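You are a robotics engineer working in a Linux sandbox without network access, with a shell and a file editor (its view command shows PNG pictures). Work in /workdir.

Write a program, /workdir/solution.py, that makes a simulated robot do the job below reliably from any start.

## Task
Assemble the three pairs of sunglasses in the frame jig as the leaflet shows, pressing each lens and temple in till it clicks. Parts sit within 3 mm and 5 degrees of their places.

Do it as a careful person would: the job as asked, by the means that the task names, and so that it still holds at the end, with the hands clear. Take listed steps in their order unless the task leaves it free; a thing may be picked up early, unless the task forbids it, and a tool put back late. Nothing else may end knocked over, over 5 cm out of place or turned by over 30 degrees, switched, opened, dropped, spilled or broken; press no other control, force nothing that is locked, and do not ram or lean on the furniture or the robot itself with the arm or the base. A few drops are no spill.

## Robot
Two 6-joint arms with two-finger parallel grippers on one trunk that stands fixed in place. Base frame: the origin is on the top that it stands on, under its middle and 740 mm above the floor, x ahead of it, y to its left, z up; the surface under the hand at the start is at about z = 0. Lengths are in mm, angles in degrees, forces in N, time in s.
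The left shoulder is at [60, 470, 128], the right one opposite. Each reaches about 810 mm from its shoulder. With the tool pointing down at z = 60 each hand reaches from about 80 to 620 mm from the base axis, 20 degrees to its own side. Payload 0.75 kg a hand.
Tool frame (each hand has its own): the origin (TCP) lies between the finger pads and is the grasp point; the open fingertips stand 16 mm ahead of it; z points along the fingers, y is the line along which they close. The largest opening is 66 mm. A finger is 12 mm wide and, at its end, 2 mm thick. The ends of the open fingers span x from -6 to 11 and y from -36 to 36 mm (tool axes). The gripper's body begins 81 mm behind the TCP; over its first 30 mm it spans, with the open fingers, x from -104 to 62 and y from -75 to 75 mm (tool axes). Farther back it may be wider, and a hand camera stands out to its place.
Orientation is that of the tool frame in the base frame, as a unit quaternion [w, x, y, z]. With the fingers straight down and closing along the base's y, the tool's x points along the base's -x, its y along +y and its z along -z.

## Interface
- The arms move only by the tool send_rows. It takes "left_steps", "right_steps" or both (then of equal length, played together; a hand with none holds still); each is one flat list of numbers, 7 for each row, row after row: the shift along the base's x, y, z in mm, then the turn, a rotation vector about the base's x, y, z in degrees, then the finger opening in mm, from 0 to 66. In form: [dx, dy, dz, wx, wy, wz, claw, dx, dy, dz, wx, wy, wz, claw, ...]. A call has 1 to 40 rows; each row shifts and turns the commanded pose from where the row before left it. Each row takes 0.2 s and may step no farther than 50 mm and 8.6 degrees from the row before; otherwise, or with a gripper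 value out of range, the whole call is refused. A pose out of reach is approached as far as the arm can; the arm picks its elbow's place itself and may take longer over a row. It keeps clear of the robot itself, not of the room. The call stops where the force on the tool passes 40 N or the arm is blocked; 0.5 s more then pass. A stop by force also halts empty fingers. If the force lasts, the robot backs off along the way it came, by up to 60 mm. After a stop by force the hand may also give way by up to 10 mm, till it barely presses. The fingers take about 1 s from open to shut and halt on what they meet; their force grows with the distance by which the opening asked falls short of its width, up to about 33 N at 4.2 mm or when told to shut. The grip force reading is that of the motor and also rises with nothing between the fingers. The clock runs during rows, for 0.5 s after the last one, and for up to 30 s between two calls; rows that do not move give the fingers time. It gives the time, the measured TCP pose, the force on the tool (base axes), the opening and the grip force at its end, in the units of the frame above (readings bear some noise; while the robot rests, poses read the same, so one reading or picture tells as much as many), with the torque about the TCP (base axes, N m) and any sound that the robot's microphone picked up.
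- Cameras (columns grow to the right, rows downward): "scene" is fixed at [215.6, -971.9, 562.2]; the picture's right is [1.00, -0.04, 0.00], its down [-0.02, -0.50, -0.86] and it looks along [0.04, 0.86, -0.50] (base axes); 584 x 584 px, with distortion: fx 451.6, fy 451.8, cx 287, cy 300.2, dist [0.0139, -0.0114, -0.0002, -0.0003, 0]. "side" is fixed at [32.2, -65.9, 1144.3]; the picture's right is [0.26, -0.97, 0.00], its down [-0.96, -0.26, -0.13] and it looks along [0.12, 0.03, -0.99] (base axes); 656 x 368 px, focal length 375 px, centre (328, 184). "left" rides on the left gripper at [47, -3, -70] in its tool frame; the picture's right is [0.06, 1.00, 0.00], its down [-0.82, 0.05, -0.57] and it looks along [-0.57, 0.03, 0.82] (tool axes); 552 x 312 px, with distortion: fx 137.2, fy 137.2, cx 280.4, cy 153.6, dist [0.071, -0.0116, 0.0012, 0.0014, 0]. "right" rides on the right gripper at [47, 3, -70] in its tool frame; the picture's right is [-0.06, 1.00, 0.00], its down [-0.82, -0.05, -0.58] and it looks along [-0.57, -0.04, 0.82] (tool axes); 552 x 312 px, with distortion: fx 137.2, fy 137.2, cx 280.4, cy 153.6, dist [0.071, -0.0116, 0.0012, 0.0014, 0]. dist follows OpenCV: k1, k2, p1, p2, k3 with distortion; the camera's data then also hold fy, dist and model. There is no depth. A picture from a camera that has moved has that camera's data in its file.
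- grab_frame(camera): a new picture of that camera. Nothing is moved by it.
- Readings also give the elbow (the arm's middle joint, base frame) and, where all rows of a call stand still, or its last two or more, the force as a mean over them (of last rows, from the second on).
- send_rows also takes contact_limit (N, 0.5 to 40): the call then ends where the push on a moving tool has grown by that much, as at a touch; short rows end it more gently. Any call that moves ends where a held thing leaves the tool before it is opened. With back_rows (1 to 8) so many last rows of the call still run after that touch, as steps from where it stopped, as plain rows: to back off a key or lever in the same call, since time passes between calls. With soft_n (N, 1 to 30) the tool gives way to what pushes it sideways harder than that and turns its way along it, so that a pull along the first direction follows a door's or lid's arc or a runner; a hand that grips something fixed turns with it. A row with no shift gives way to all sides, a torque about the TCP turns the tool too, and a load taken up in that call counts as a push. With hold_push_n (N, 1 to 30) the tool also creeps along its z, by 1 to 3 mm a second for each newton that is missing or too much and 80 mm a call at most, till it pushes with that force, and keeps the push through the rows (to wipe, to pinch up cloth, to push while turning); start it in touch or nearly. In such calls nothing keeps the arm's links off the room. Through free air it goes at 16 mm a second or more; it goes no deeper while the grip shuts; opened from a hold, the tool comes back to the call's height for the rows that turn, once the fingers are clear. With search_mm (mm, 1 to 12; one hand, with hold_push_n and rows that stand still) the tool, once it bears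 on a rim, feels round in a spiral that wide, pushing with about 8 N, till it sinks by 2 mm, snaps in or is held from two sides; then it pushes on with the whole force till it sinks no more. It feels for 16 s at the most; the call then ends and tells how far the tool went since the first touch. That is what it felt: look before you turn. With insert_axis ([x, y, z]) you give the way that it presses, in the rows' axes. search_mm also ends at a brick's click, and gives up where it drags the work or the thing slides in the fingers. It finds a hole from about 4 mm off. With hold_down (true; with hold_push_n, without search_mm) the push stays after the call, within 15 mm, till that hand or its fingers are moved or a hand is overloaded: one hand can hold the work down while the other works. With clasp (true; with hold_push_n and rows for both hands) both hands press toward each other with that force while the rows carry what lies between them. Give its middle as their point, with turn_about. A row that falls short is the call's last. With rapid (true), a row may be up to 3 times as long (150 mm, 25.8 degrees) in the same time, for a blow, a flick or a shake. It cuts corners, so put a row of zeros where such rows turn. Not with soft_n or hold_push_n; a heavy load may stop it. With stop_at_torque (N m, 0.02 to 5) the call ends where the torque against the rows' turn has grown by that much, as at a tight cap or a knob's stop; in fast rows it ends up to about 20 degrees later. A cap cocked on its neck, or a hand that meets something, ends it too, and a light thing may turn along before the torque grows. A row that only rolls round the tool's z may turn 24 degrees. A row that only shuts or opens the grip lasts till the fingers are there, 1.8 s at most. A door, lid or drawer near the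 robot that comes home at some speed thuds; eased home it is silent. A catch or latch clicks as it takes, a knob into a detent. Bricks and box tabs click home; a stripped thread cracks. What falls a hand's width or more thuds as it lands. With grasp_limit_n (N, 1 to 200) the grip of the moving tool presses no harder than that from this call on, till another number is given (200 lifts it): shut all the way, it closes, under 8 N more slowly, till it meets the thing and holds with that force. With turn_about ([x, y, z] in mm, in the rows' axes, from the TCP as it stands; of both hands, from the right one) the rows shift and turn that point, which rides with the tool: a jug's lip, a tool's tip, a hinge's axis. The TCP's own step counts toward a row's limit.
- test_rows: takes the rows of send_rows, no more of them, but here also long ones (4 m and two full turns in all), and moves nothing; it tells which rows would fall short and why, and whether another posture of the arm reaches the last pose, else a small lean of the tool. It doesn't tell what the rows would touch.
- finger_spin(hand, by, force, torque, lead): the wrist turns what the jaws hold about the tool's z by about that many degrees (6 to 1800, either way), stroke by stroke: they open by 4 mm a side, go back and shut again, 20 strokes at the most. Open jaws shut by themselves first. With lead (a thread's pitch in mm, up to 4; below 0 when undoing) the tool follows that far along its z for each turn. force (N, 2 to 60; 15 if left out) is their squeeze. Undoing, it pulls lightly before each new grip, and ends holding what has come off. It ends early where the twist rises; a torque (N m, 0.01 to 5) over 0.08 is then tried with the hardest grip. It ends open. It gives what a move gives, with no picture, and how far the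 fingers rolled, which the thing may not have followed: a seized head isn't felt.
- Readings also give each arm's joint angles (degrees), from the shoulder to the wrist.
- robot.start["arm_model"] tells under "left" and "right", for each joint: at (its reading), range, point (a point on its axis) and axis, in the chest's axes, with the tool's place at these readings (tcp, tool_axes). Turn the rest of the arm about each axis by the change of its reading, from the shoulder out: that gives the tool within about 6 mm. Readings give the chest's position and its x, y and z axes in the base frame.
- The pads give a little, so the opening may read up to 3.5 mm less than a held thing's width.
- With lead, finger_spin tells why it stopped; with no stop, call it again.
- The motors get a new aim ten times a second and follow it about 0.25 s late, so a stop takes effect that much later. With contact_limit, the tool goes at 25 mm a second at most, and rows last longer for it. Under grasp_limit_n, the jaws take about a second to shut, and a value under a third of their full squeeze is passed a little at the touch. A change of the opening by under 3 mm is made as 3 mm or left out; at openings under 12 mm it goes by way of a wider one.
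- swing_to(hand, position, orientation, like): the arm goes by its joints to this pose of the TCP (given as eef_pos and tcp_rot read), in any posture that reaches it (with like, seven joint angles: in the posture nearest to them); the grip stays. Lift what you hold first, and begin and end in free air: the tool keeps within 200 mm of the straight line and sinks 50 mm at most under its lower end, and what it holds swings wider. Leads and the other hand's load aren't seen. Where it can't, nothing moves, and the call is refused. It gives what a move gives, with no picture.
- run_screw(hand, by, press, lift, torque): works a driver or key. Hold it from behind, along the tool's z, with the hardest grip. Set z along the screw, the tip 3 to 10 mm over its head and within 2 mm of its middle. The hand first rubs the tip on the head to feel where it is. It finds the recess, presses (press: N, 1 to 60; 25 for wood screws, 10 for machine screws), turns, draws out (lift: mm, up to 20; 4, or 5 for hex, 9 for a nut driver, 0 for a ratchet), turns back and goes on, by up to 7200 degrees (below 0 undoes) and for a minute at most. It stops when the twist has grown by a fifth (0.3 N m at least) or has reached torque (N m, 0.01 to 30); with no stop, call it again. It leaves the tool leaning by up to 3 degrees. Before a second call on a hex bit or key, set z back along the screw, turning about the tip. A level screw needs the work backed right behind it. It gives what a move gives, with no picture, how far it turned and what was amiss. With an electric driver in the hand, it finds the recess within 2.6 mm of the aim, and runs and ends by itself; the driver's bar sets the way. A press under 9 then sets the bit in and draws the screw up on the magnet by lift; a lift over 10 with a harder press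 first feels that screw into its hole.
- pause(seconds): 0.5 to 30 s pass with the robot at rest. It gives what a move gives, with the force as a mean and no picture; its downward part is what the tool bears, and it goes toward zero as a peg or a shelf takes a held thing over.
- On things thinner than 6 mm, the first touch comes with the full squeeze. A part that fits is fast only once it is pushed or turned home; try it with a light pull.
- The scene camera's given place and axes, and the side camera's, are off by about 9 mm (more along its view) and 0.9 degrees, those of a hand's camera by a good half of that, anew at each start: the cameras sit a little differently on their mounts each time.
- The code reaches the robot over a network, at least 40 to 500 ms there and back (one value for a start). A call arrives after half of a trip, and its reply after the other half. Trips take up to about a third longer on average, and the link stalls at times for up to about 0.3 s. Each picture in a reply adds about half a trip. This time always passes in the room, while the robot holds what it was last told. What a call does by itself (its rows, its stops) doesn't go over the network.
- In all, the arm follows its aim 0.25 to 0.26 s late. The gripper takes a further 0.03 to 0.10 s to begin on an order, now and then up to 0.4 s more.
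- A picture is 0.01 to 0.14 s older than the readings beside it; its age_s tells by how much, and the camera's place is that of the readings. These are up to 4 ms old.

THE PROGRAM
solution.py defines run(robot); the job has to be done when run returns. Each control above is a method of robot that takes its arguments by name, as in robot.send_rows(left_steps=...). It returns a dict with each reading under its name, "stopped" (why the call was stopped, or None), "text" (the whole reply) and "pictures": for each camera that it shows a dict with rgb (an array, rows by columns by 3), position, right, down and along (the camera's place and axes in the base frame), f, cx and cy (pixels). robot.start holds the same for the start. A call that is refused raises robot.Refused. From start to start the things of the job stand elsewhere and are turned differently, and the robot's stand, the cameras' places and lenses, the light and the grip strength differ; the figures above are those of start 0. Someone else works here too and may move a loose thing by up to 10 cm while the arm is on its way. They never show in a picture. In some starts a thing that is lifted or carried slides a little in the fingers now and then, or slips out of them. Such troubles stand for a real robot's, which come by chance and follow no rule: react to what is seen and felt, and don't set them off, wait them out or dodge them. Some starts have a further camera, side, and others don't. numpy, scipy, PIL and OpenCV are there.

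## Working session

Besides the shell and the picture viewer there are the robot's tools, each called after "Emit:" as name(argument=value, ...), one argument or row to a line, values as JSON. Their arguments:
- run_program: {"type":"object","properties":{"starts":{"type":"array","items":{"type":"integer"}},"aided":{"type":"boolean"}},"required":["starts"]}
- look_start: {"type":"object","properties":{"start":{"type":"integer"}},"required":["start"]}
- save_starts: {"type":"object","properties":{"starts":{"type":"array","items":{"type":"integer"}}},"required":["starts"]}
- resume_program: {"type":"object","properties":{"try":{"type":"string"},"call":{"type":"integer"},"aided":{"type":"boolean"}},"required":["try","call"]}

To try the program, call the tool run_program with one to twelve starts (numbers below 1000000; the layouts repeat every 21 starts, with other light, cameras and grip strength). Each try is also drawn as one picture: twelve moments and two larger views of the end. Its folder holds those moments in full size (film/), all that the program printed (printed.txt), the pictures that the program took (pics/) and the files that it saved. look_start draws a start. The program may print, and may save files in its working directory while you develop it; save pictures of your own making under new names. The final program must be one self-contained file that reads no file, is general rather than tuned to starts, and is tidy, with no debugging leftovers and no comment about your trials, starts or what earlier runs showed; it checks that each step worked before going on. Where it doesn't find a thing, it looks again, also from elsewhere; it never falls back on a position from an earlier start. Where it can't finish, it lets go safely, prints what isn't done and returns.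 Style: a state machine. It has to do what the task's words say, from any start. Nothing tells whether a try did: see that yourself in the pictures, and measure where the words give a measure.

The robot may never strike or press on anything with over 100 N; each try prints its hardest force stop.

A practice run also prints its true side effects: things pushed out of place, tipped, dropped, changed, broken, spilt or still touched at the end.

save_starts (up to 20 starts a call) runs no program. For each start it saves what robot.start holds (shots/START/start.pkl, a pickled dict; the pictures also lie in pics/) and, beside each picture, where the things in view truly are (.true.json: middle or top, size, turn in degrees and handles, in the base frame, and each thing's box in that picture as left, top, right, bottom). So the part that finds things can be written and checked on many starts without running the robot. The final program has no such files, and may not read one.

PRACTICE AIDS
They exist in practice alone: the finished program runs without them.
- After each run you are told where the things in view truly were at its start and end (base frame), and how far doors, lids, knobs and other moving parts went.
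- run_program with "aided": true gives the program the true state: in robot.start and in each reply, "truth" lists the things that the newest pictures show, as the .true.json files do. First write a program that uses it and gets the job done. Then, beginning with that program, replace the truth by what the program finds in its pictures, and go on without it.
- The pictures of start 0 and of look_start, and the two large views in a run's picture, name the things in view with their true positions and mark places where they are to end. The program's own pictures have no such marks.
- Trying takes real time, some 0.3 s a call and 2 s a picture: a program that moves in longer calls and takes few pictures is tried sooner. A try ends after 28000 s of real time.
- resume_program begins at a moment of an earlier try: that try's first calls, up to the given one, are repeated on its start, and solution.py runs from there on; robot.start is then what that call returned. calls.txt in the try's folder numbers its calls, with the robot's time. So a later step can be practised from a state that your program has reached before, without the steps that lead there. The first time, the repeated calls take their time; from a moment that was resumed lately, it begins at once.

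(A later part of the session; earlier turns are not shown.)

View /workdir/v/s0_scene.png

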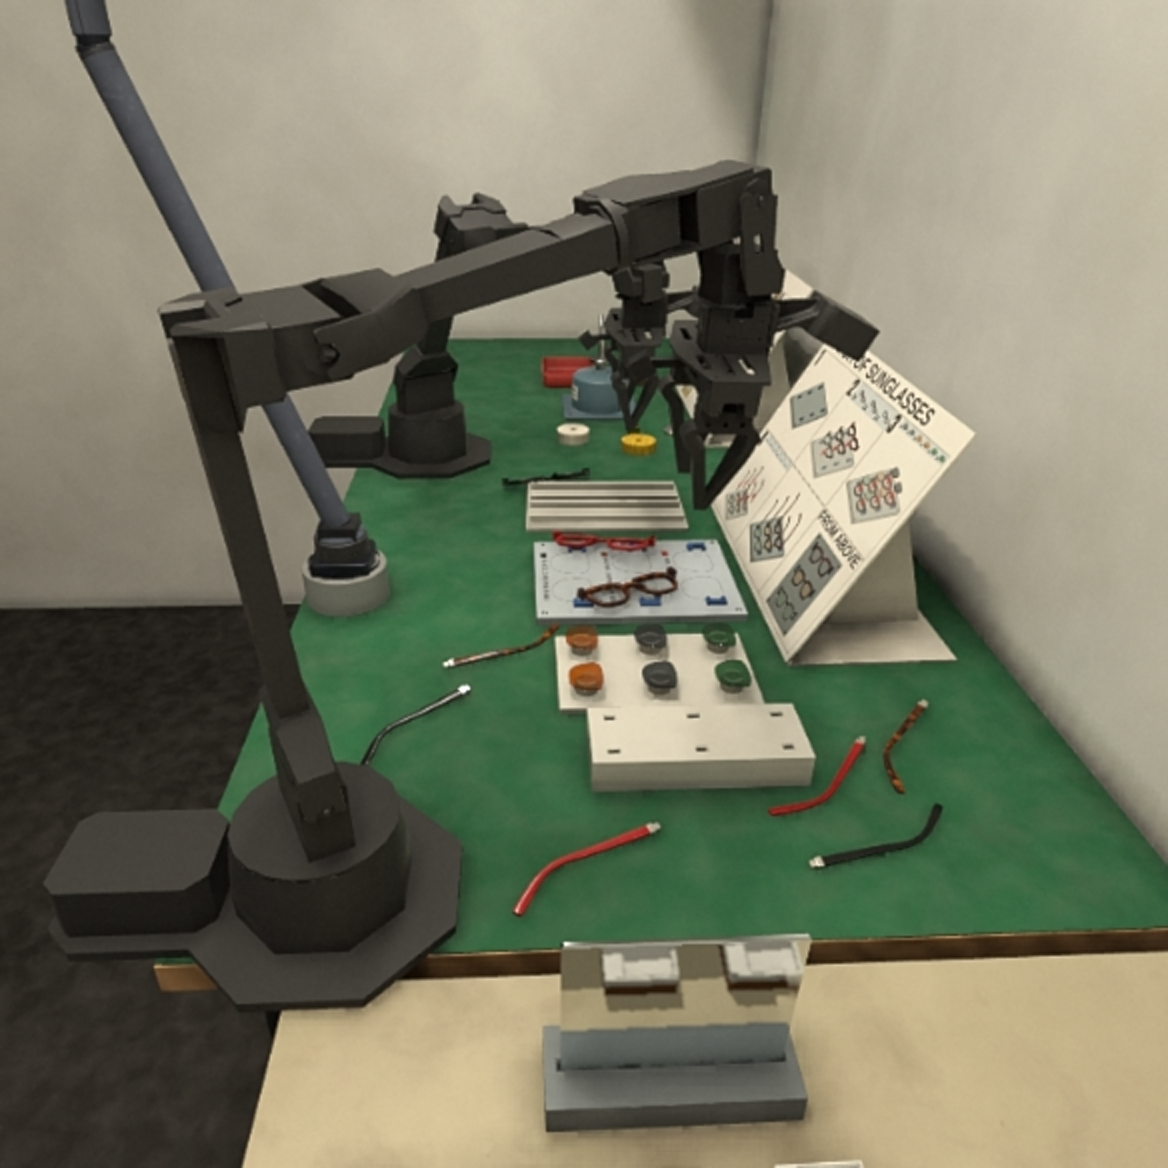

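View /workdir/v/s0_side.png

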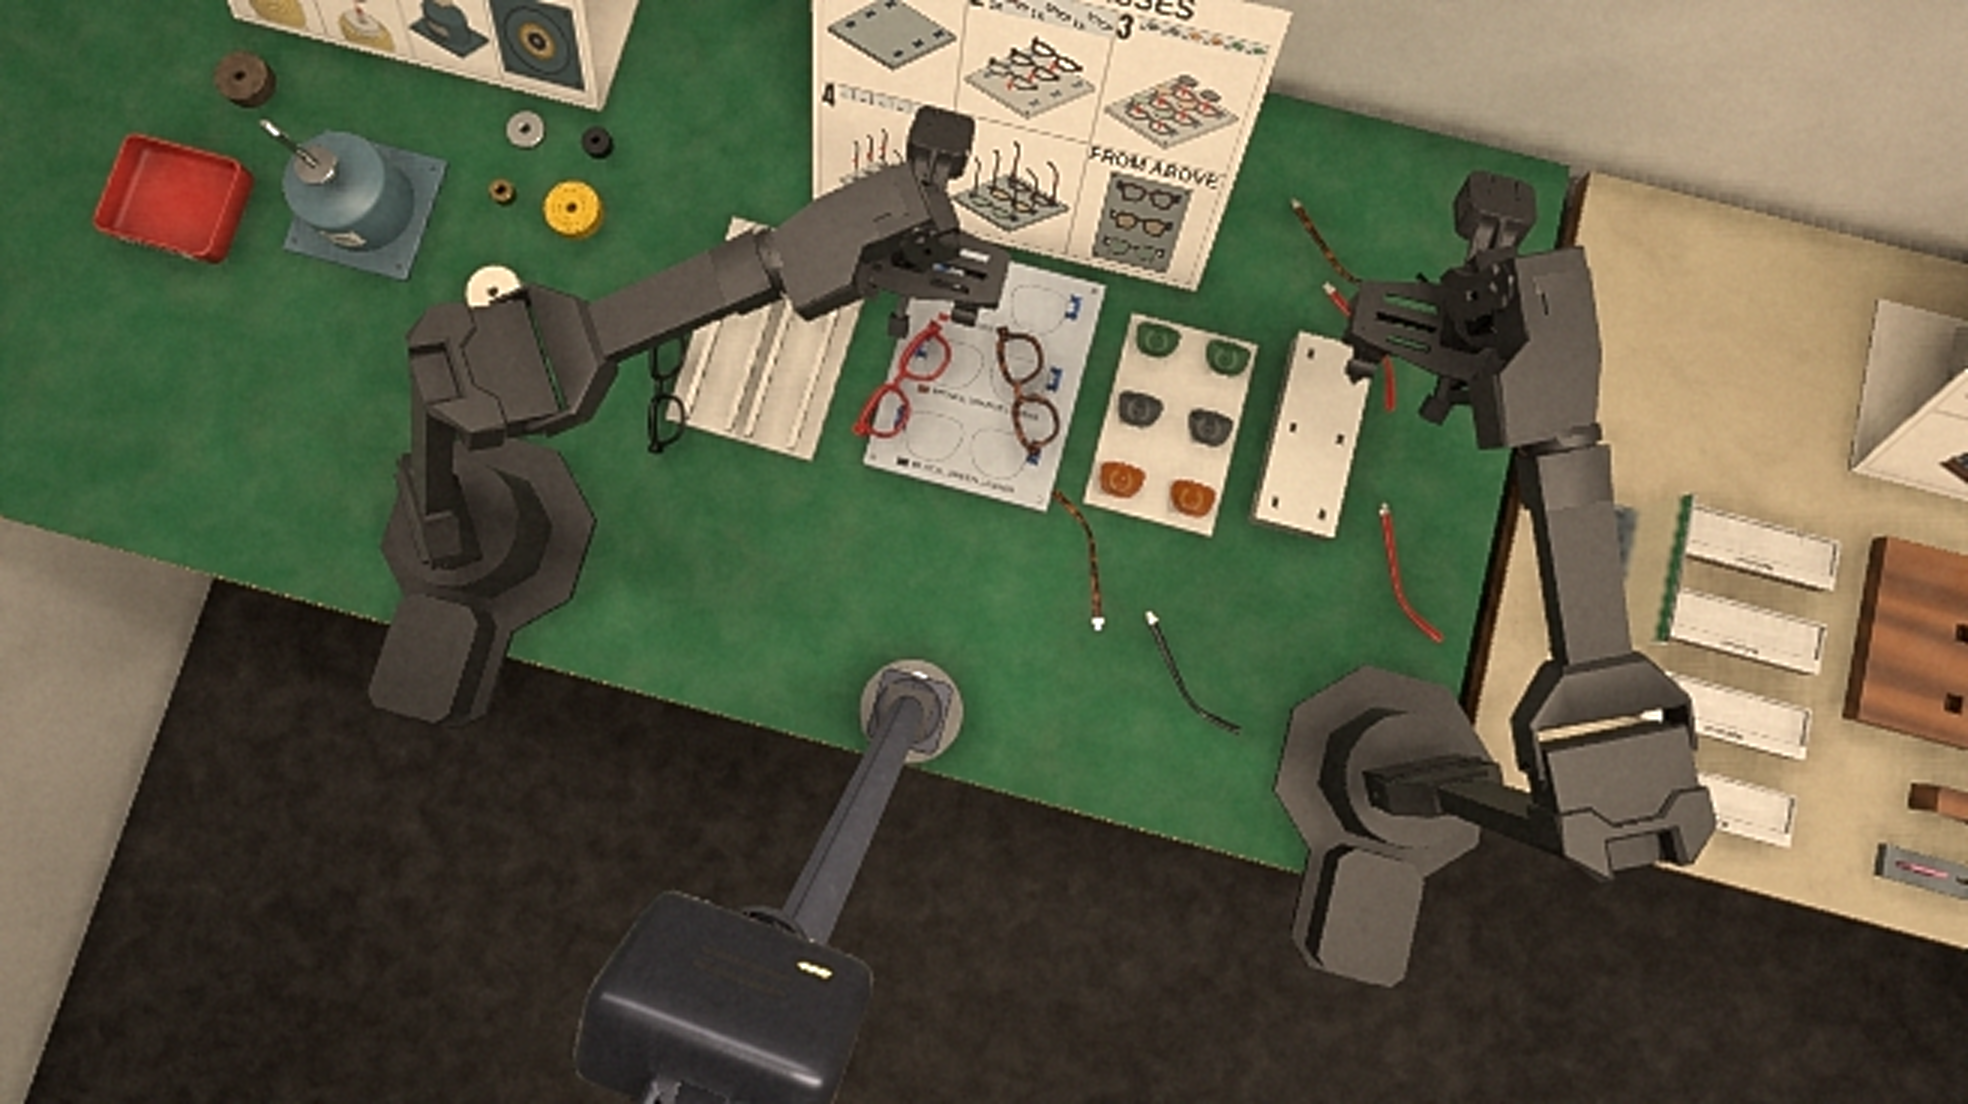

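View /workdir/v/s0_left.png

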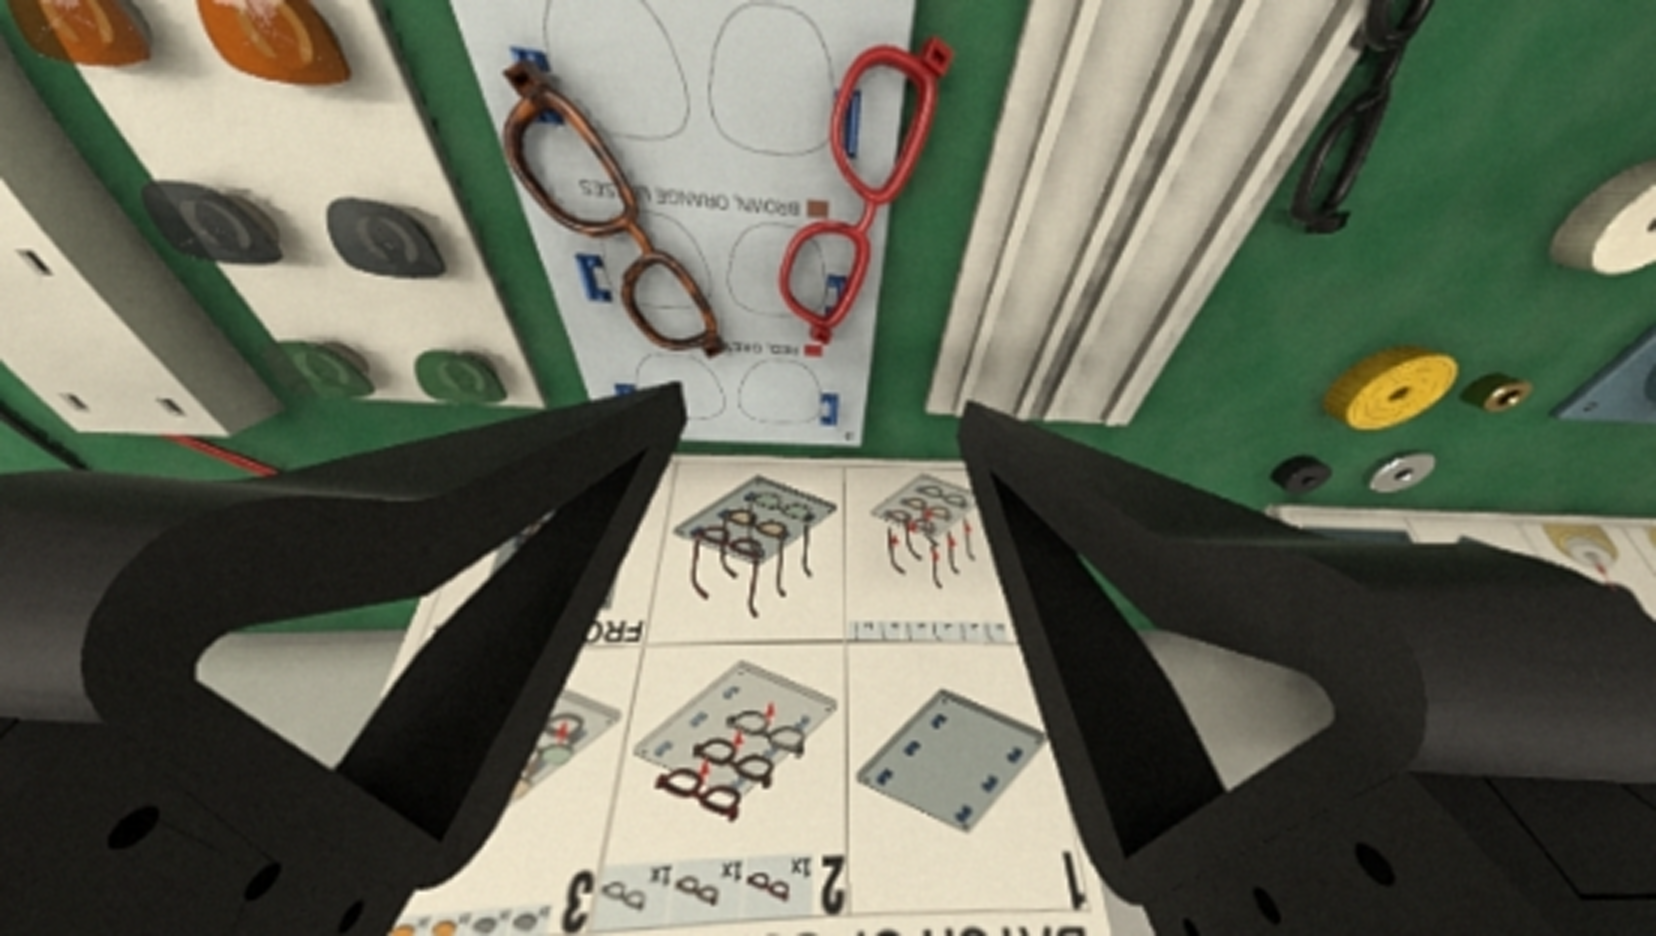

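View /workdir/v/s0_right.png

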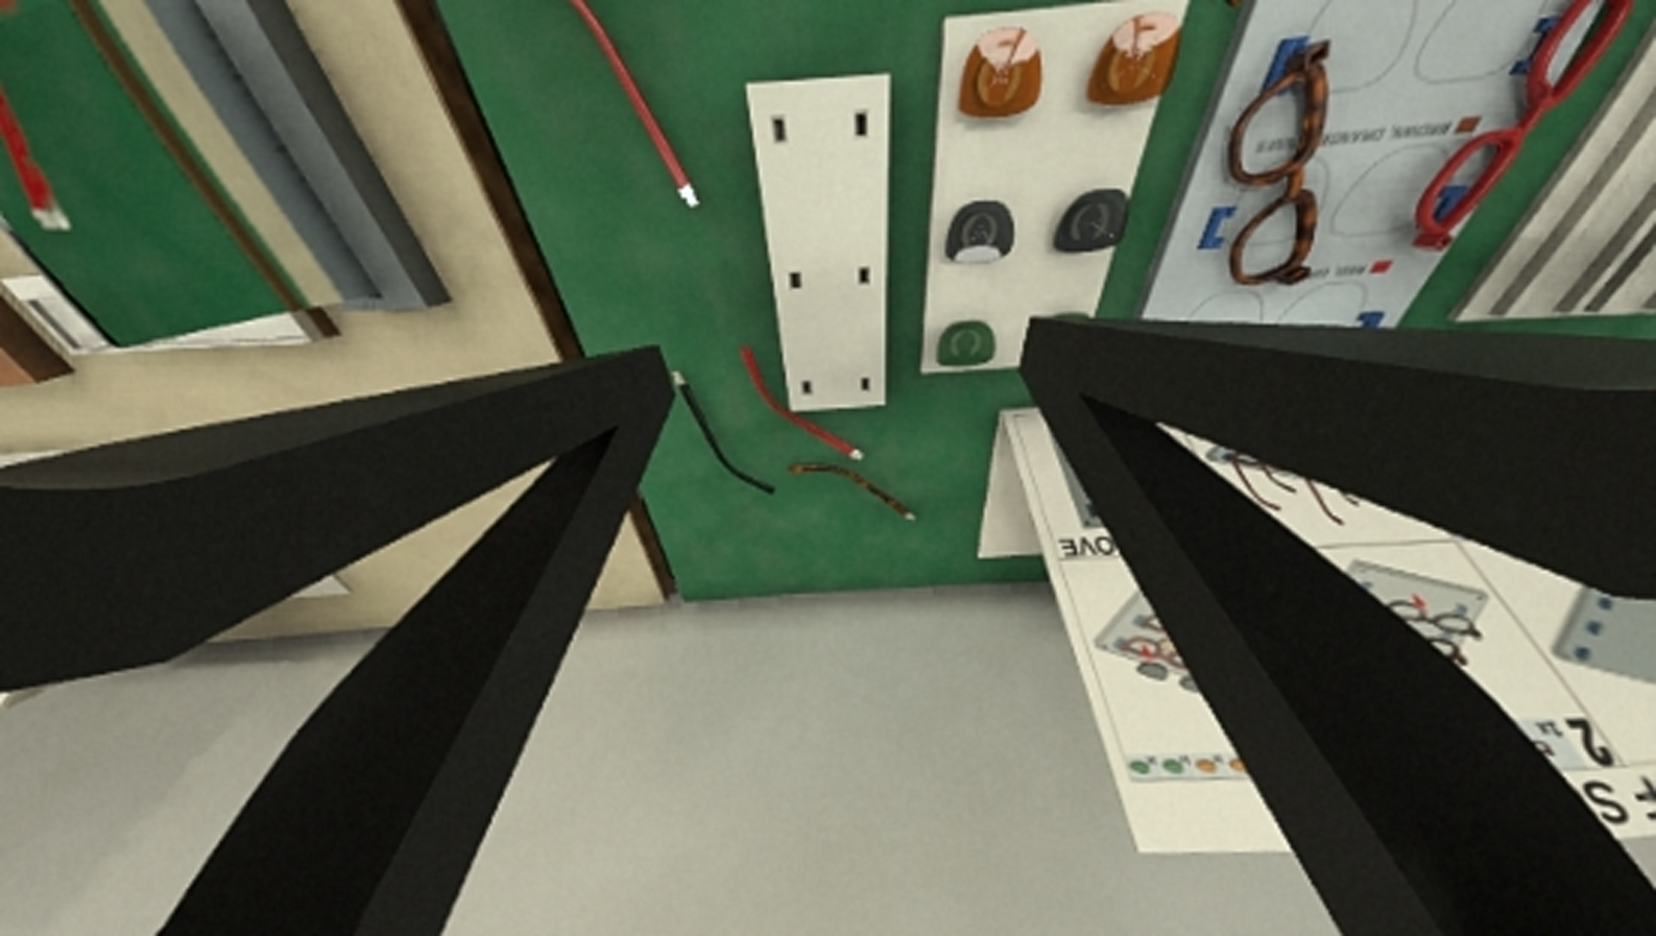

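```bash
cd /workdir && python3 -c "
import cv2,numpy as np
for k in range(5):
    ims=[cv2.resize(cv2.imread(f'shots/{i}/pics/000_side.png'),None,fx=1.5,fy=1.5,interpolation=cv2.INTER_CUBIC) for i in range(k*4,k*4+4)]
    cv2.imwrite(f'v/side_{k}.png',np.vstack([np.hstack(ims[:2]),np.hstack(ims[2:])]))
for k in range(2):
    ims=[cv2.resize(cv2.imread(f'shots/{i}/pics/000_scene.png'),(584,584)) for i in range(k*6,k*6+6)]
    cv2.imwrite(f'v/scene_{k}.png',np.vstack([np.hstack(ims[:3]),np.hstack(ims[3:])]))
"
python3 -c "
import json,glob
for i in range(20):
    th={}
    for f in glob.glob(f'/workdir/shots/{i}/pics/*.true.json'):
        for t in json.load(open(f))['things']: th[t['name']]=t
    print('---',i)
    for n,t in sorted(th.items()):
        if i<4 or 'lens' not in n: print('  ',n,t['centre'],t['yaw'],t['tilt'],t['foot_top_z'] if 'front' in n else '', t['size'] if i<1 or 'rest' in n else '')
" | head -130
```

```text
--- 0
   black left-hand plug-in temple [110.0, -263.0, 4.0] -69.0 93  [16.0, 41.0, 147.0]
   black right-hand plug-in temple [515.0, -427.0, 3.0] -87.0 88  [16.0, 41.0, 147.0]
   black sunglass front [256.0, 337.0, 16.0] 17.0 27 [0.0, 32.0] [141.0, 47.0, 12.0]
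   brown left-hand plug-in temple [589.0, -312.0, 4.0] -61.0 93  [16.0, 41.0, 147.0]
   brown right-hand plug-in temple [192.0, -120.0, 3.0] -80.0 88  [16.0, 41.0, 147.0]
   brown sunglass front [348.0, -28.0, 22.0] 28.0 3 [12.0, 32.0] [141.0, 47.0, 12.0]
   front rest [336.0, 248.0, 9.0] -91.0 0 [0.0, 18.0] [160.0, 230.0, 18.0]
   green left-hand lens [430.0, -143.0, 25.0] -90.0 0  [46.0, 36.0, 3.0]
   green right-hand lens [430.0, -217.0, 25.0] -90.0 0  [46.0, 36.0, 3.0]
   grey left-hand lens [354.0, -143.0, 25.0] -90.0 0  [46.0, 36.0, 3.0]
   grey right-hand lens [354.0, -217.0, 25.0] -90.0 0  [46.0, 36.0, 3.0]
   orange left-hand lens [278.0, -143.0, 25.0] -90.0 0  [46.0, 36.0, 3.0]
   orange right-hand lens [278.0, -217.0, 25.0] -90.0 0  [46.0, 36.0, 3.0]
   red left-hand plug-in temple [267.0, -455.0, 4.0] -86.0 93  [16.0, 41.0, 147.0]
   red right-hand plug-in temple [486.0, -351.0, 4.0] -19.0 93  [16.0, 41.0, 147.0]
   red sunglass front [319.0, 95.0, 24.0] -21.0 13 [7.0, 42.0] [141.0, 47.0, 12.0]
--- 1
   black left-hand plug-in temple [288.0, -459.0, 4.0] 37.0 93  
   black right-hand plug-in temple [606.0, -361.0, 3.0] 133.0 88  
   black sunglass front [201.0, 43.0, 6.0] -98.0 0 [0.0, 12.0] 
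   brown left-hand plug-in temple [220.0, -390.0, 4.0] 110.0 93  
   brown right-hand plug-in temple [283.0, -483.0, 2.0] -93.0 84  
   brown sunglass front [230.0, 237.0, 10.0] 113.0 9 [0.0, 21.0] 
   cotton mop [415.0, 440.0, 9.0] -90.0 0  
   green left-hand lens [430.0, -193.0, 25.0] -90.0 0  
   green right-hand lens [430.0, -267.0, 25.0] -90.0 0  
   grey left-hand lens [354.0, -193.0, 25.0] -90.0 0  
   grey right-hand lens [354.0, -267.0, 25.0] -90.0 0  
   orange left-hand lens [278.0, -193.0, 25.0] -90.0 0  
   orange right-hand lens [278.0, -267.0, 25.0] -90.0 0  
   red left-hand plug-in temple [231.0, -100.0, 7.0] -68.0 92  
   red right-hand plug-in temple [94.0, -134.0, 3.0] -56.0 88  
   red sunglass front [322.0, 81.0, 21.0] -89.0 3 [11.0, 31.0] 
--- 2
   black left-hand plug-in temple [352.0, -419.0, 3.0] 145.0 88  
   black right-hand plug-in temple [311.0, -377.0, 3.0] -112.0 88  
   black sunglass front [339.0, 246.0, 24.0] 82.0 0 [18.0, 30.0] 
   brown left-hand plug-in temple [515.0, -276.0, 4.0] -60.0 93  
   brown right-hand plug-in temple [222.0, -85.0, 3.0] 177.0 88  
   brown sunglass front [469.0, 316.0, 16.0] 171.0 8 [0.0, 32.0] 
   green left-hand lens [430.0, -143.0, 25.0] -90.0 0  
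   green right-hand lens [430.0, -217.0, 25.0] -90.0 0  
   grey left-hand lens [354.0, -143.0, 25.0] -90.0 0  
   grey right-hand lens [354.0, -217.0, 25.0] -90.0 0  
   orange left-hand lens [278.0, -143.0, 25.0] -90.0 0  
   orange right-hand lens [278.0, -217.0, 25.0] -90.0 0  
   red left-hand plug-in temple [609.0, -347.0, 4.0] -68.0 93  
   red right-hand plug-in temple [164.0, -319.0, 3.0] -150.0 88  
   red sunglass front [376.0, -41.0, 23.0] -165.0 9 [11.0, 35.0] 
   temple holder [375.0, -322.0, 17.0] -90.0 0  
--- 3
   black left-hand plug-in temple [156.0, -301.0, 4.0] 64.0 93  
   black right-hand plug-in temple [413.0, -449.0, 3.0] 115.0 88  
   black sunglass front [311.0, -18.0, 18.0] 175.0 0 [12.0, 24.0] 
   brown left-hand plug-in temple [552.0, -243.0, 4.0] -117.0 93  
   brown right-hand plug-in temple [393.0, -455.0, 12.0] 124.0 97  
   brown sunglass front [328.0, 274.0, 23.0] -180.0 20 [7.0, 38.0] 
   cotton mop [415.0, 490.0, 9.0] -90.0 0  
   green left-hand lens [397.0, -138.0, 25.0] -85.0 0  
   green right-hand lens [404.0, -211.0, 25.0] -85.0 0  
   grey left-hand lens [322.0, -145.0, 25.0] -85.0 0  
   grey right-hand lens [328.0, -218.0, 25.0] -85.0 0  
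   orange left-hand lens [246.0, -151.0, 25.0] -85.0 0  
   orange right-hand lens [252.0, -225.0, 25.0] -85.0 0  
   red left-hand plug-in temple [585.0, -316.0, 4.0] -30.0 93  
   red right-hand plug-in temple [552.0, -385.0, 3.0] 179.0 88  
   red sunglass front [293.0, 81.0, 24.0] 179.0 15 [12.0, 36.0] 
--- 4
   black left-hand plug-in temple [547.0, -368.0, 4.0] 100.0 93  
   black right-hand plug-in temple [346.0, -448.0, 3.0] -85.0 88  
   black sunglass front [331.0, 19.0, 18.0] -156.0 0 [12.0, 24.0] 
   brown left-hand plug-in temple [129.0, -111.0, 4.0] -60.0 93  
   brown right-hand plug-in temple [209.0, -317.0, 3.0] -45.0 88  
   brown sunglass front [352.0, 169.0, 23.0] 139.0 6 [11.0, 35.0] 
   cotton mop [415.0, 490.0, 9.0] -90.0 0  
   red left-hand plug-in temple [111.0, -290.0, 4.0] 72.0 93  
   red right-hand plug-in temple [192.0, -365.0, 3.0] 150.0 88  
   red sunglass front [112.0, 248.0, 15.0] 152.0 9 [-2.0, 32.0] 
--- 5
   black left-hand plug-in temple [568.0, -267.0, 4.0] -78.0 93  
   black right-hand plug-in temple [268.0, -391.0, 3.0] 67.0 88  
   black sunglass front [331.0, 372.0, 19.0] 114.0 11 [-1.0, 39.0] 
   brown left-hand plug-in temple [195.0, -121.0, 4.0] -38.0 93  
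   brown right-hand plug-in temple [477.0, -401.0, 3.0] -112.0 88  
   brown sunglass front [182.0, 87.0, 13.0] -161.0 6 [-1.0, 27.0] 
   red left-hand plug-in temple [105.0, -278.0, 4.0] -89.0 93  
   red right-hand plug-in temple [278.0, -445.0, 5.0] 122.0 91  
   red sunglass front [235.0, 339.0, 21.0] 125.0 14 [-3.0, 46.0] 
   temple holder [375.0, -322.0, 17.0] -90.0 0  
--- 6
   black left-hand plug-in temple [170.0, -191.0, 4.0] 175.0 93  
   black right-hand plug-in temple [454.0, -418.0, 3.0] -148.0 88  
   black sunglass front [376.0, 14.0, 18.0] 58.0 0 [12.0, 24.0] 
   brown left-hand plug-in temple [282.0, -417.0, 5.0] 9.0 91  
   brown right-hand plug-in temple [520.0, -269.0, 2.0] 30.0 85  
   brown sunglass front [363.0, 322.0, 23.0] 101.0 15 [1.0, 44.0] 
   red left-hand plug-in temple [539.0, -265.0, 5.0] -29.0 93  
   red right-hand plug-in temple [205.0, -348.0, 5.0] 64.0 90  
   red sunglass front [202.0, 273.0, 6.0] 121.0 0 [0.0, 12.0] 
   temple holder [375.0, -322.0, 17.0] -90.0 0  
--- 7
   black left-hand plug-in temple [515.0, -259.0, 4.0] 166.0 93  
   black right-hand plug-in temple [436.0, -417.0, 3.0] 38.0 88  
   black sunglass front [320.0, 26.0, 18.0] 41.0 0 [12.0, 24.0] 
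   brown left-hand plug-in temple [195.0, -76.0, 8.0] -58.0 90  
   brown right-hand plug-in temple [541.0, -322.0, 4.0] 177.0 90  
   brown sunglass front [430.0, 201.0, 24.0] 114.0 0 [18.0, 30.0] 
   red left-hand plug-in temple [212.0, -417.0, 4.0] -175.0 93  
   red right-hand plug-in temple [113.0, -227.0, 3.0] 2.0 88  
   red sunglass front [208.0, 217.0, 15.0] -30.0 10 [-3.0, 33.0] 
   temple holder [375.0, -322.0, 17.0] -90.0 0  
--- 8
   black left-hand plug-in temple [492.0, -336.0, 6.0] 115.0 91  
   black right-hand plug-in temple [494.0, -269.0, 3.0] -15.0 88  
   black sunglass front [202.0, 19.0, 13.0] 75.0 11 [-1.0, 26.0] 
   brown left-hand plug-in temple [392.0, -422.0, 4.0] -105.0 93  
   brown right-hand plug-in temple [366.0, -308.0, 38.0] 53.0 93  
   brown sunglass front [372.0, 183.0, 12.0] 176.0 15 [0.0, 25.0] 
   red left-hand plug-in temple [199.0, -368.0, 4.0] 27.0 93  
   red right-hand plug-in temple [456.0, -367.0, 2.0] 159.0 84  
   red sunglass front [397.0, 66.0, 22.0] -172.0 8 [12.0, 32.0] 
   temple holder [375.0, -322.0, 17.0] -90.0 0  
--- 9
   black left-hand plug-in temple [568.0, -283.0, 4.0] -167.0 93  
   black right-hand plug-in temple [512.0, -176.0, 3.0] 151.0 88  
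   black sunglass front [345.0, 27.0, 18.0] -28.0 0 [12.0, 24.0] 
   brown left-hand plug-in temple [481.0, -72.0, 4.0] 144.0 93  
   brown right-hand plug-in temple [166.0, -153.0, 3.0] 28.0 88  
   brown sunglass front [415.0, 268.0, 24.0] -101.0 0 [18.0, 30.0] Exception ignored on flushing sys.stdout:
BrokenPipeError: [Errno 32] Broken pipe
```

View /workdir/v/side_0.png

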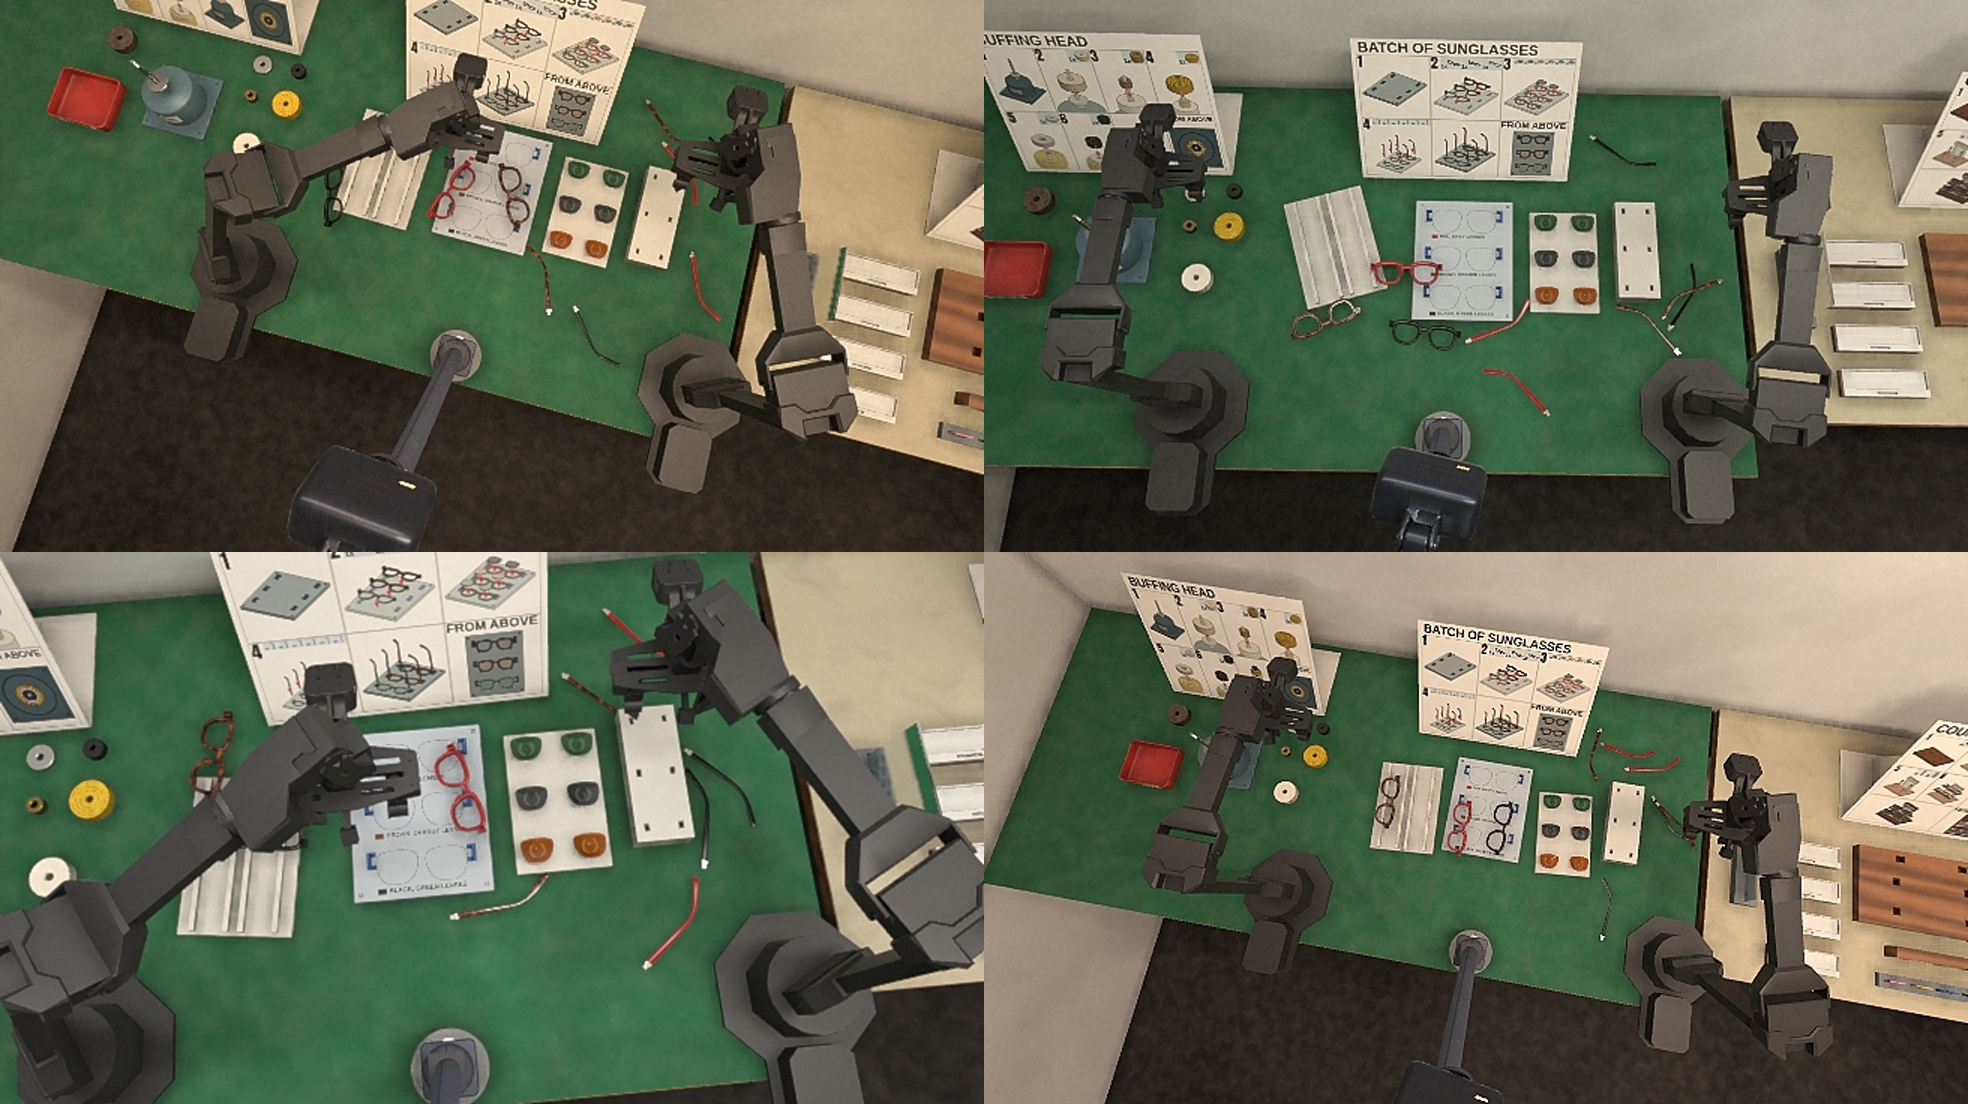

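View /workdir/v/scene_0.png

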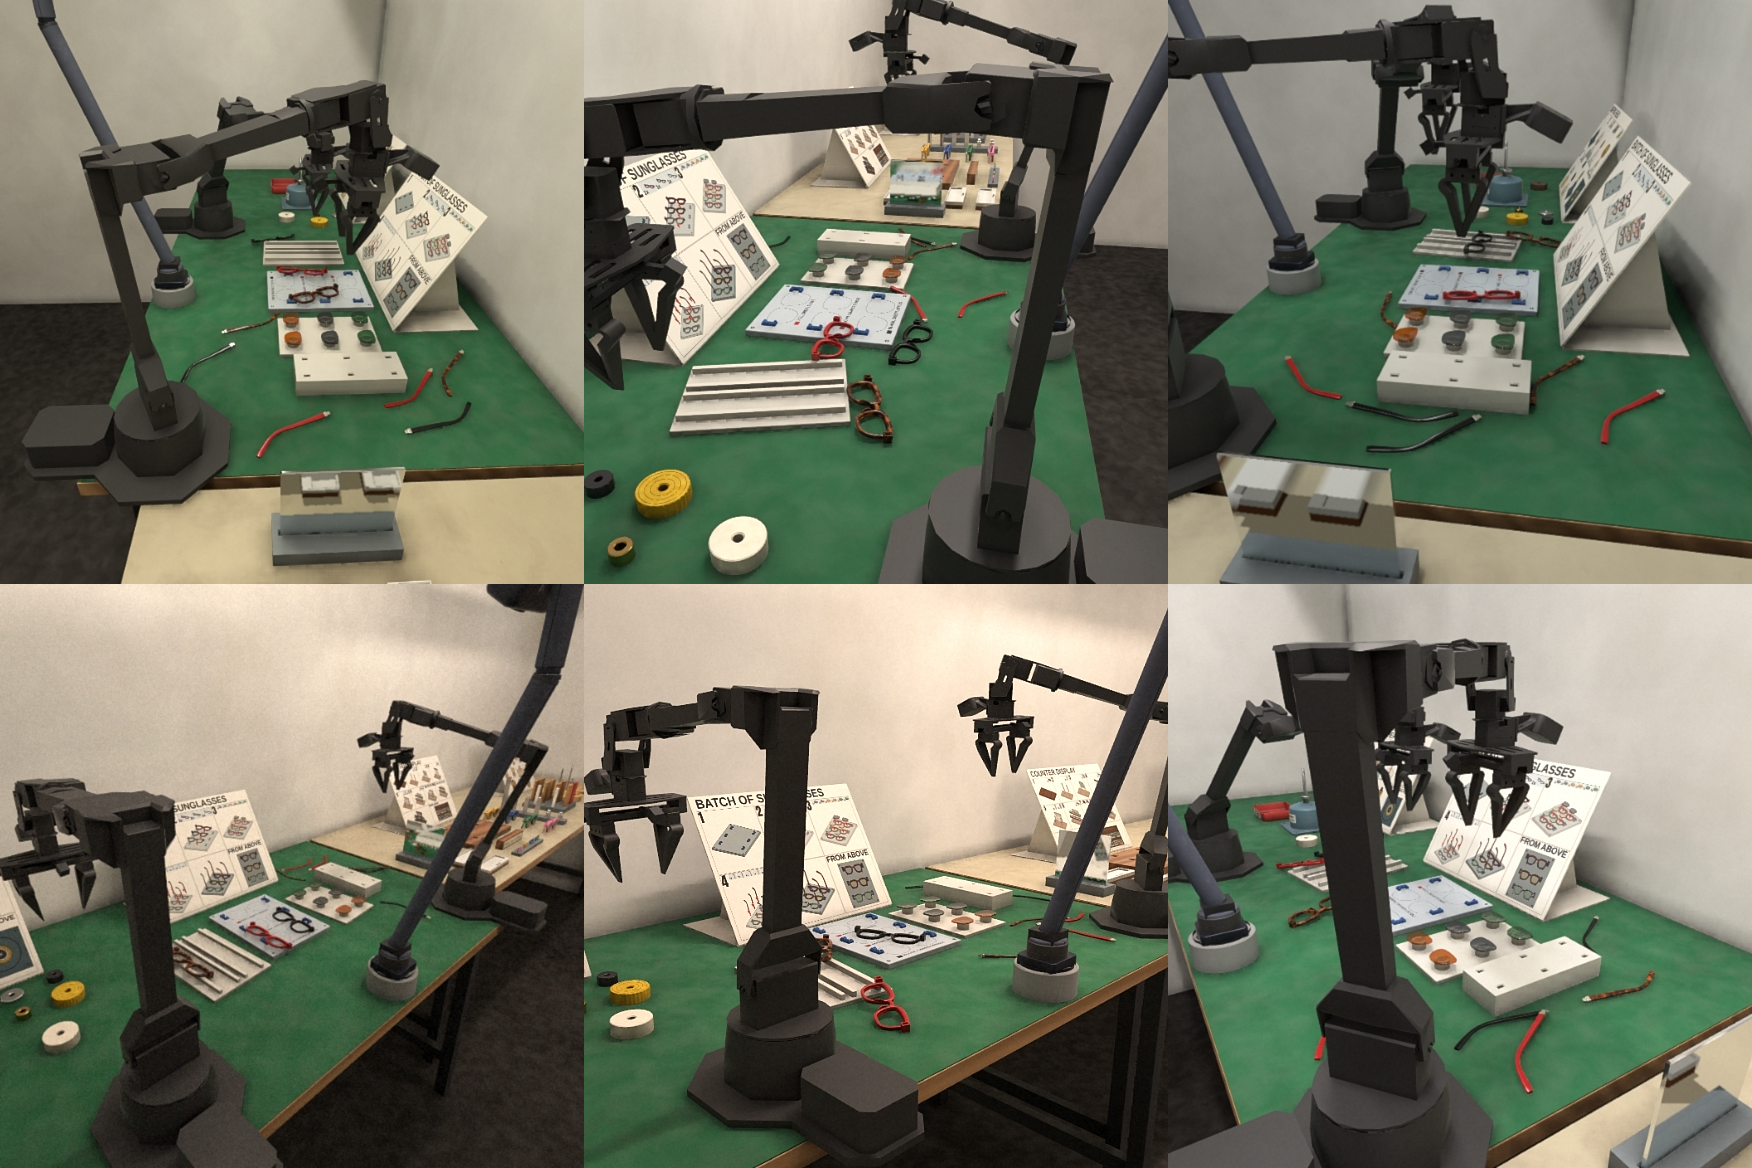

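```bash
cd /workdir && cat > util.py << 'EOF'
import cv2, numpy as np, json, pickle, glob
def project(p, P):
    P=np.asarray(P,float)
    d=P-np.asarray(p['position'])
    x=d@np.asarray(p['right']); y=d@np.asarray(p['down']); z=d@np.asarray(p['along'])
    x=x/z;y=y/z
    if 'dist' in p:
        k1,k2,p1,p2,k3=p['dist']; r2=x*x+y*y; f=1+k1*r2+k2*r2**2+k3*r2**3
        x,y=x*f+2*p1*x*y+p2*(r2+2*x*x), y*f+p1*(r2+2*y*y)+2*p2*x*y
    return np.stack([p['f']*x+p['cx'],p.get('fy',p['f'])*y+p['cy']],-1)
def ortho(p,im,x0=0,x1=720,y0=-600,y1=520,z=10,res=1.0):
    xs=np.arange(x1,x0,-res); ys=np.arange(y1,y0,-res)
    X,Y=np.meshgrid(xs,ys,indexing='ij')
    uv=project(p,np.stack([X,Y,np.full_like(X,z)],-1)).astype(np.float32)
    return cv2.remap(im,uv[...,0],uv[...,1],cv2.INTER_CUBIC)
EOF
python3 -c "
from util import *
for k in range(4):
    ims=[]
    for i in range(k*6,min(20,k*6+6)):
        p=json.load(open(f'shots/{i}/pics/000_side.json'))
        o=ortho(p,cv2.imread(f'shots/{i}/pics/000_side.png'),res=1.2)
        cv2.putText(o,str(i),(10,30),0,1,(0,255,255),2)
        ims.append(o)
    while len(ims)<6: ims.append(ims[0]*0)
    cv2.imwrite(f'v/side_{k}.png',np.vstack([np.hstack(ims[j:j+2]) for j in (0,2,4)]))
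for i in range(20):
    d=pickle.load(open(f'shots/{i}/start.pkl','rb'))
    print(i,[(c,p['rgb'].shape[:2],p['f'],np.round(p['position']).tolist() if c in('scene','side') else p['dist'][:2].tolist()) for c,p in d['pictures'].items()], d['chest position'], d['arm_model']['left']['point'][1])
"
```

```text
0 [('scene', (584, 584), 451.6, [216.0, -972.0, 562.0]), ('right', (312, 552), 137.2, [0.071, -0.0116]), ('left', (312, 552), 137.2, [0.071, -0.0116]), ('side', (368, 656), 374.6, [32.0, -66.0, 1144.0])] [0.0, 0.0, 127.8] [60.0, 470.0, 0.0]
1 [('scene', (584, 584), 595.1, [80.0, 873.0, 468.0]), ('right', (312, 552), 137.2, [0.071, -0.0116]), ('left', (312, 552), 137.2, [0.071, -0.0116]), ('side', (368, 656), 505.5, [-150.0, -49.0, 1438.0])] [0.0, 0.2, 128.1] [60.0, 470.0, 0.0]
2 [('scene', (584, 584), 550.5, [478.0, -959.0, 444.0]), ('right', (312, 552), 137.2, [0.071, -0.0116]), ('left', (312, 552), 137.2, [0.071, -0.0116]), ('side', (368, 656), 505.5, [47.0, -62.0, 1065.0])] [0.0, 0.2, 128.0] [60.0, 470.0, 0.0]
3 [('scene', (584, 584), 429.9, [-360.0, 646.0, 564.0]), ('right', (312, 552), 137.2, [0.071, -0.0116]), ('left', (312, 552), 137.2, [0.071, -0.0116]), ('side', (368, 656), 307.1, [58.0, -8.0, 1156.0])] [0.0, -0.2, 127.9] [60.0, 470.0, 0.0]
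4 [('scene', (584, 584), 700.7, [-566.0, 934.0, 426.0]), ('right', (312, 552), 137.2, [0.071, -0.0116]), ('left', (312, 552), 137.2, [0.071, -0.0116]), ('side', (368, 656), 367.7, [8.0, 183.0, 1078.0])] [0.1, 0.0, 127.7] [60.0, 470.0, 0.0]
5 [('scene', (584, 584), 524.6, [-92.0, -828.0, 419.0]), ('right', (312, 552), 137.2, [0.071, -0.0116]), ('left', (312, 552), 137.2, [0.071, -0.0116]), ('side', (368, 656), 412.3, [476.0, -85.0, 1105.0])] [0.0, 0.0, 127.8] [60.0, 470.0, 0.0]
6 [('scene', (584, 584), 789.0, [-314.0, -1134.0, 670.0]), ('right', (312, 552), 137.2, [0.071, -0.0116]), ('left', (312, 552), 137.2, [0.071, -0.0116]), ('side', (368, 656), 426.6, [-16.0, -170.0, 1104.0])] [-0.0, 0.0, 128.2] [60.0, 470.0, 0.0]
7 [('scene', (584, 584), 683.6, [152.0, 765.0, 334.0]), ('right', (312, 552), 137.2, [0.071, -0.0116]), ('left', (312, 552), 137.2, [0.071, -0.0116]), ('side', (368, 656), 505.5, [-139.0, 19.0, 1346.0])] [0.1, 0.1, 127.9] [60.0, 470.0, 0.0]
8 [('scene', (584, 584), 590.3, [-74.0, -873.0, 488.0]), ('right', (312, 552), 137.2, [0.071, -0.0116]), ('left', (312, 552), 137.2, [0.071, -0.0116]), ('side', (368, 656), 505.5, [-182.0, -146.0, 1330.0])] [-0.2, -0.1, 128.0] [60.0, 470.0, 0.0]
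9 [('scene', (584, 584), 579.9, [-25.0, -841.0, 454.0]), ('right', (312, 552), 137.2, [0.071, -0.0116]), ('left', (312, 552), 137.2, [0.071, -0.0116]), ('side', (368, 656), 449.4, [50.0, 98.0, 1023.0])] [-0.1, -0.2, 127.8] [60.0, 470.0, 0.0]
10 [('scene', (584, 584), 441.2, [43.0, -989.0, 388.0]), ('right', (312, 552), 137.2, [0.071, -0.0116]), ('left', (312, 552), 137.2, [0.071, -0.0116]), ('side', (368, 656), 367.7, [470.0, 80.0, 1151.0])] [-0.2, -0.0, 128.0] [60.0, 470.0, 0.0]
11 [('scene', (584, 584), 649.6, [-622.0, -957.0, 723.0]), ('right', (312, 552), 137.2, [0.071, -0.0116]), ('left', (312, 552), 137.2, [0.071, -0.0116]), ('side', (368, 656), 505.5, [-104.0, -146.0, 1153.0])] [0.1, 0.2, 128.1] [60.0, 470.0, 0.0]
12 [('scene', (584, 584), 514.9, [-146.0, -912.0, 436.0]), ('right', (312, 552), 137.2, [0.071, -0.0116]), ('left', (312, 552), 137.2, [0.071, -0.0116]), ('side', (368, 656), 463.1, [68.0, -273.0, 1131.0])] [0.1, -0.2, 127.8] [60.0, 470.0, 0.0]
13 [('scene', (584, 584), 553.8, [-69.0, -875.0, 464.0]), ('right', (312, 552), 137.2, [0.071, -0.0116]), ('left', (312, 552), 137.2, [0.071, -0.0116]), ('side', (368, 656), 505.5, [243.0, 9.0, 1137.0])] [0.0, 0.0, 127.9] [60.0, 470.0, 0.0]
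14 [('scene', (584, 584), 527.2, [82.0, -930.0, 495.0]), ('right', (312, 552), 137.2, [0.071, -0.0116]), ('left', (312, 552), 137.2, [0.071, -0.0116]), ('side', (368, 656), 505.5, [-111.0, 75.0, 1439.0])] [0.0, 0.1, 127.9] [60.0, 470.0, 0.0]
15 [('scene', (584, 584), 502.4, [-118.0, -924.0, 496.0]), ('right', (312, 552), 137.2, [0.071, -0.0116]), ('left', (312, 552), 137.2, [0.071, -0.0116]), ('side', (368, 656), 505.5, [-146.0, 302.0, 1419.0])] [0.0, 0.1, 127.9] [60.0, 470.0, 0.0]
16 [('scene', (584, 584), 606.0, [-538.0, 873.0, 687.0]), ('right', (312, 552), 137.2, [0.071, -0.0116]), ('left', (312, 552), 137.2, [0.071, -0.0116]), ('side', (368, 656), 477.4, [-48.0, 168.0, 1064.0])] [-0.0, 0.1, 127.8] [60.0, 470.0, 0.0]
17 [('scene', (584, 584), 625.8, [98.0, 821.0, 324.0]), ('right', (312, 552), 137.2, [0.071, -0.0116]), ('left', (312, 552), 137.2, [0.071, -0.0116]), ('side', (368, 656), 446.2, [520.0, -49.0, 1104.0])] [0.1, 0.1, 127.9] [60.0, 470.0, 0.0]
18 [('scene', (584, 584), 543.8, [-301.0, 653.0, 548.0]), ('right', (312, 552), 137.2, [0.071, -0.0116]), ('left', (312, 552), 137.2, [0.071, -0.0116]), ('side', (368, 656), 501.8, [20.0, -11.0, 1126.0])] [-0.1, 0.0, 128.1] [60.0, 470.0, 0.0]
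19 [('scene', (584, 584), 598.6, [100.0, -931.0, 360.0]), ('right', (312, 552), 137.2, [0.071, -0.0116]), ('left', (312, 552), 137.2, [0.071, -0.0116]), ('side', (368, 656), 426.4, [5.0, 110.0, 1070.0])] [0.1, -0.2, 128.1] [60.0, 470.0, 0.0]
```

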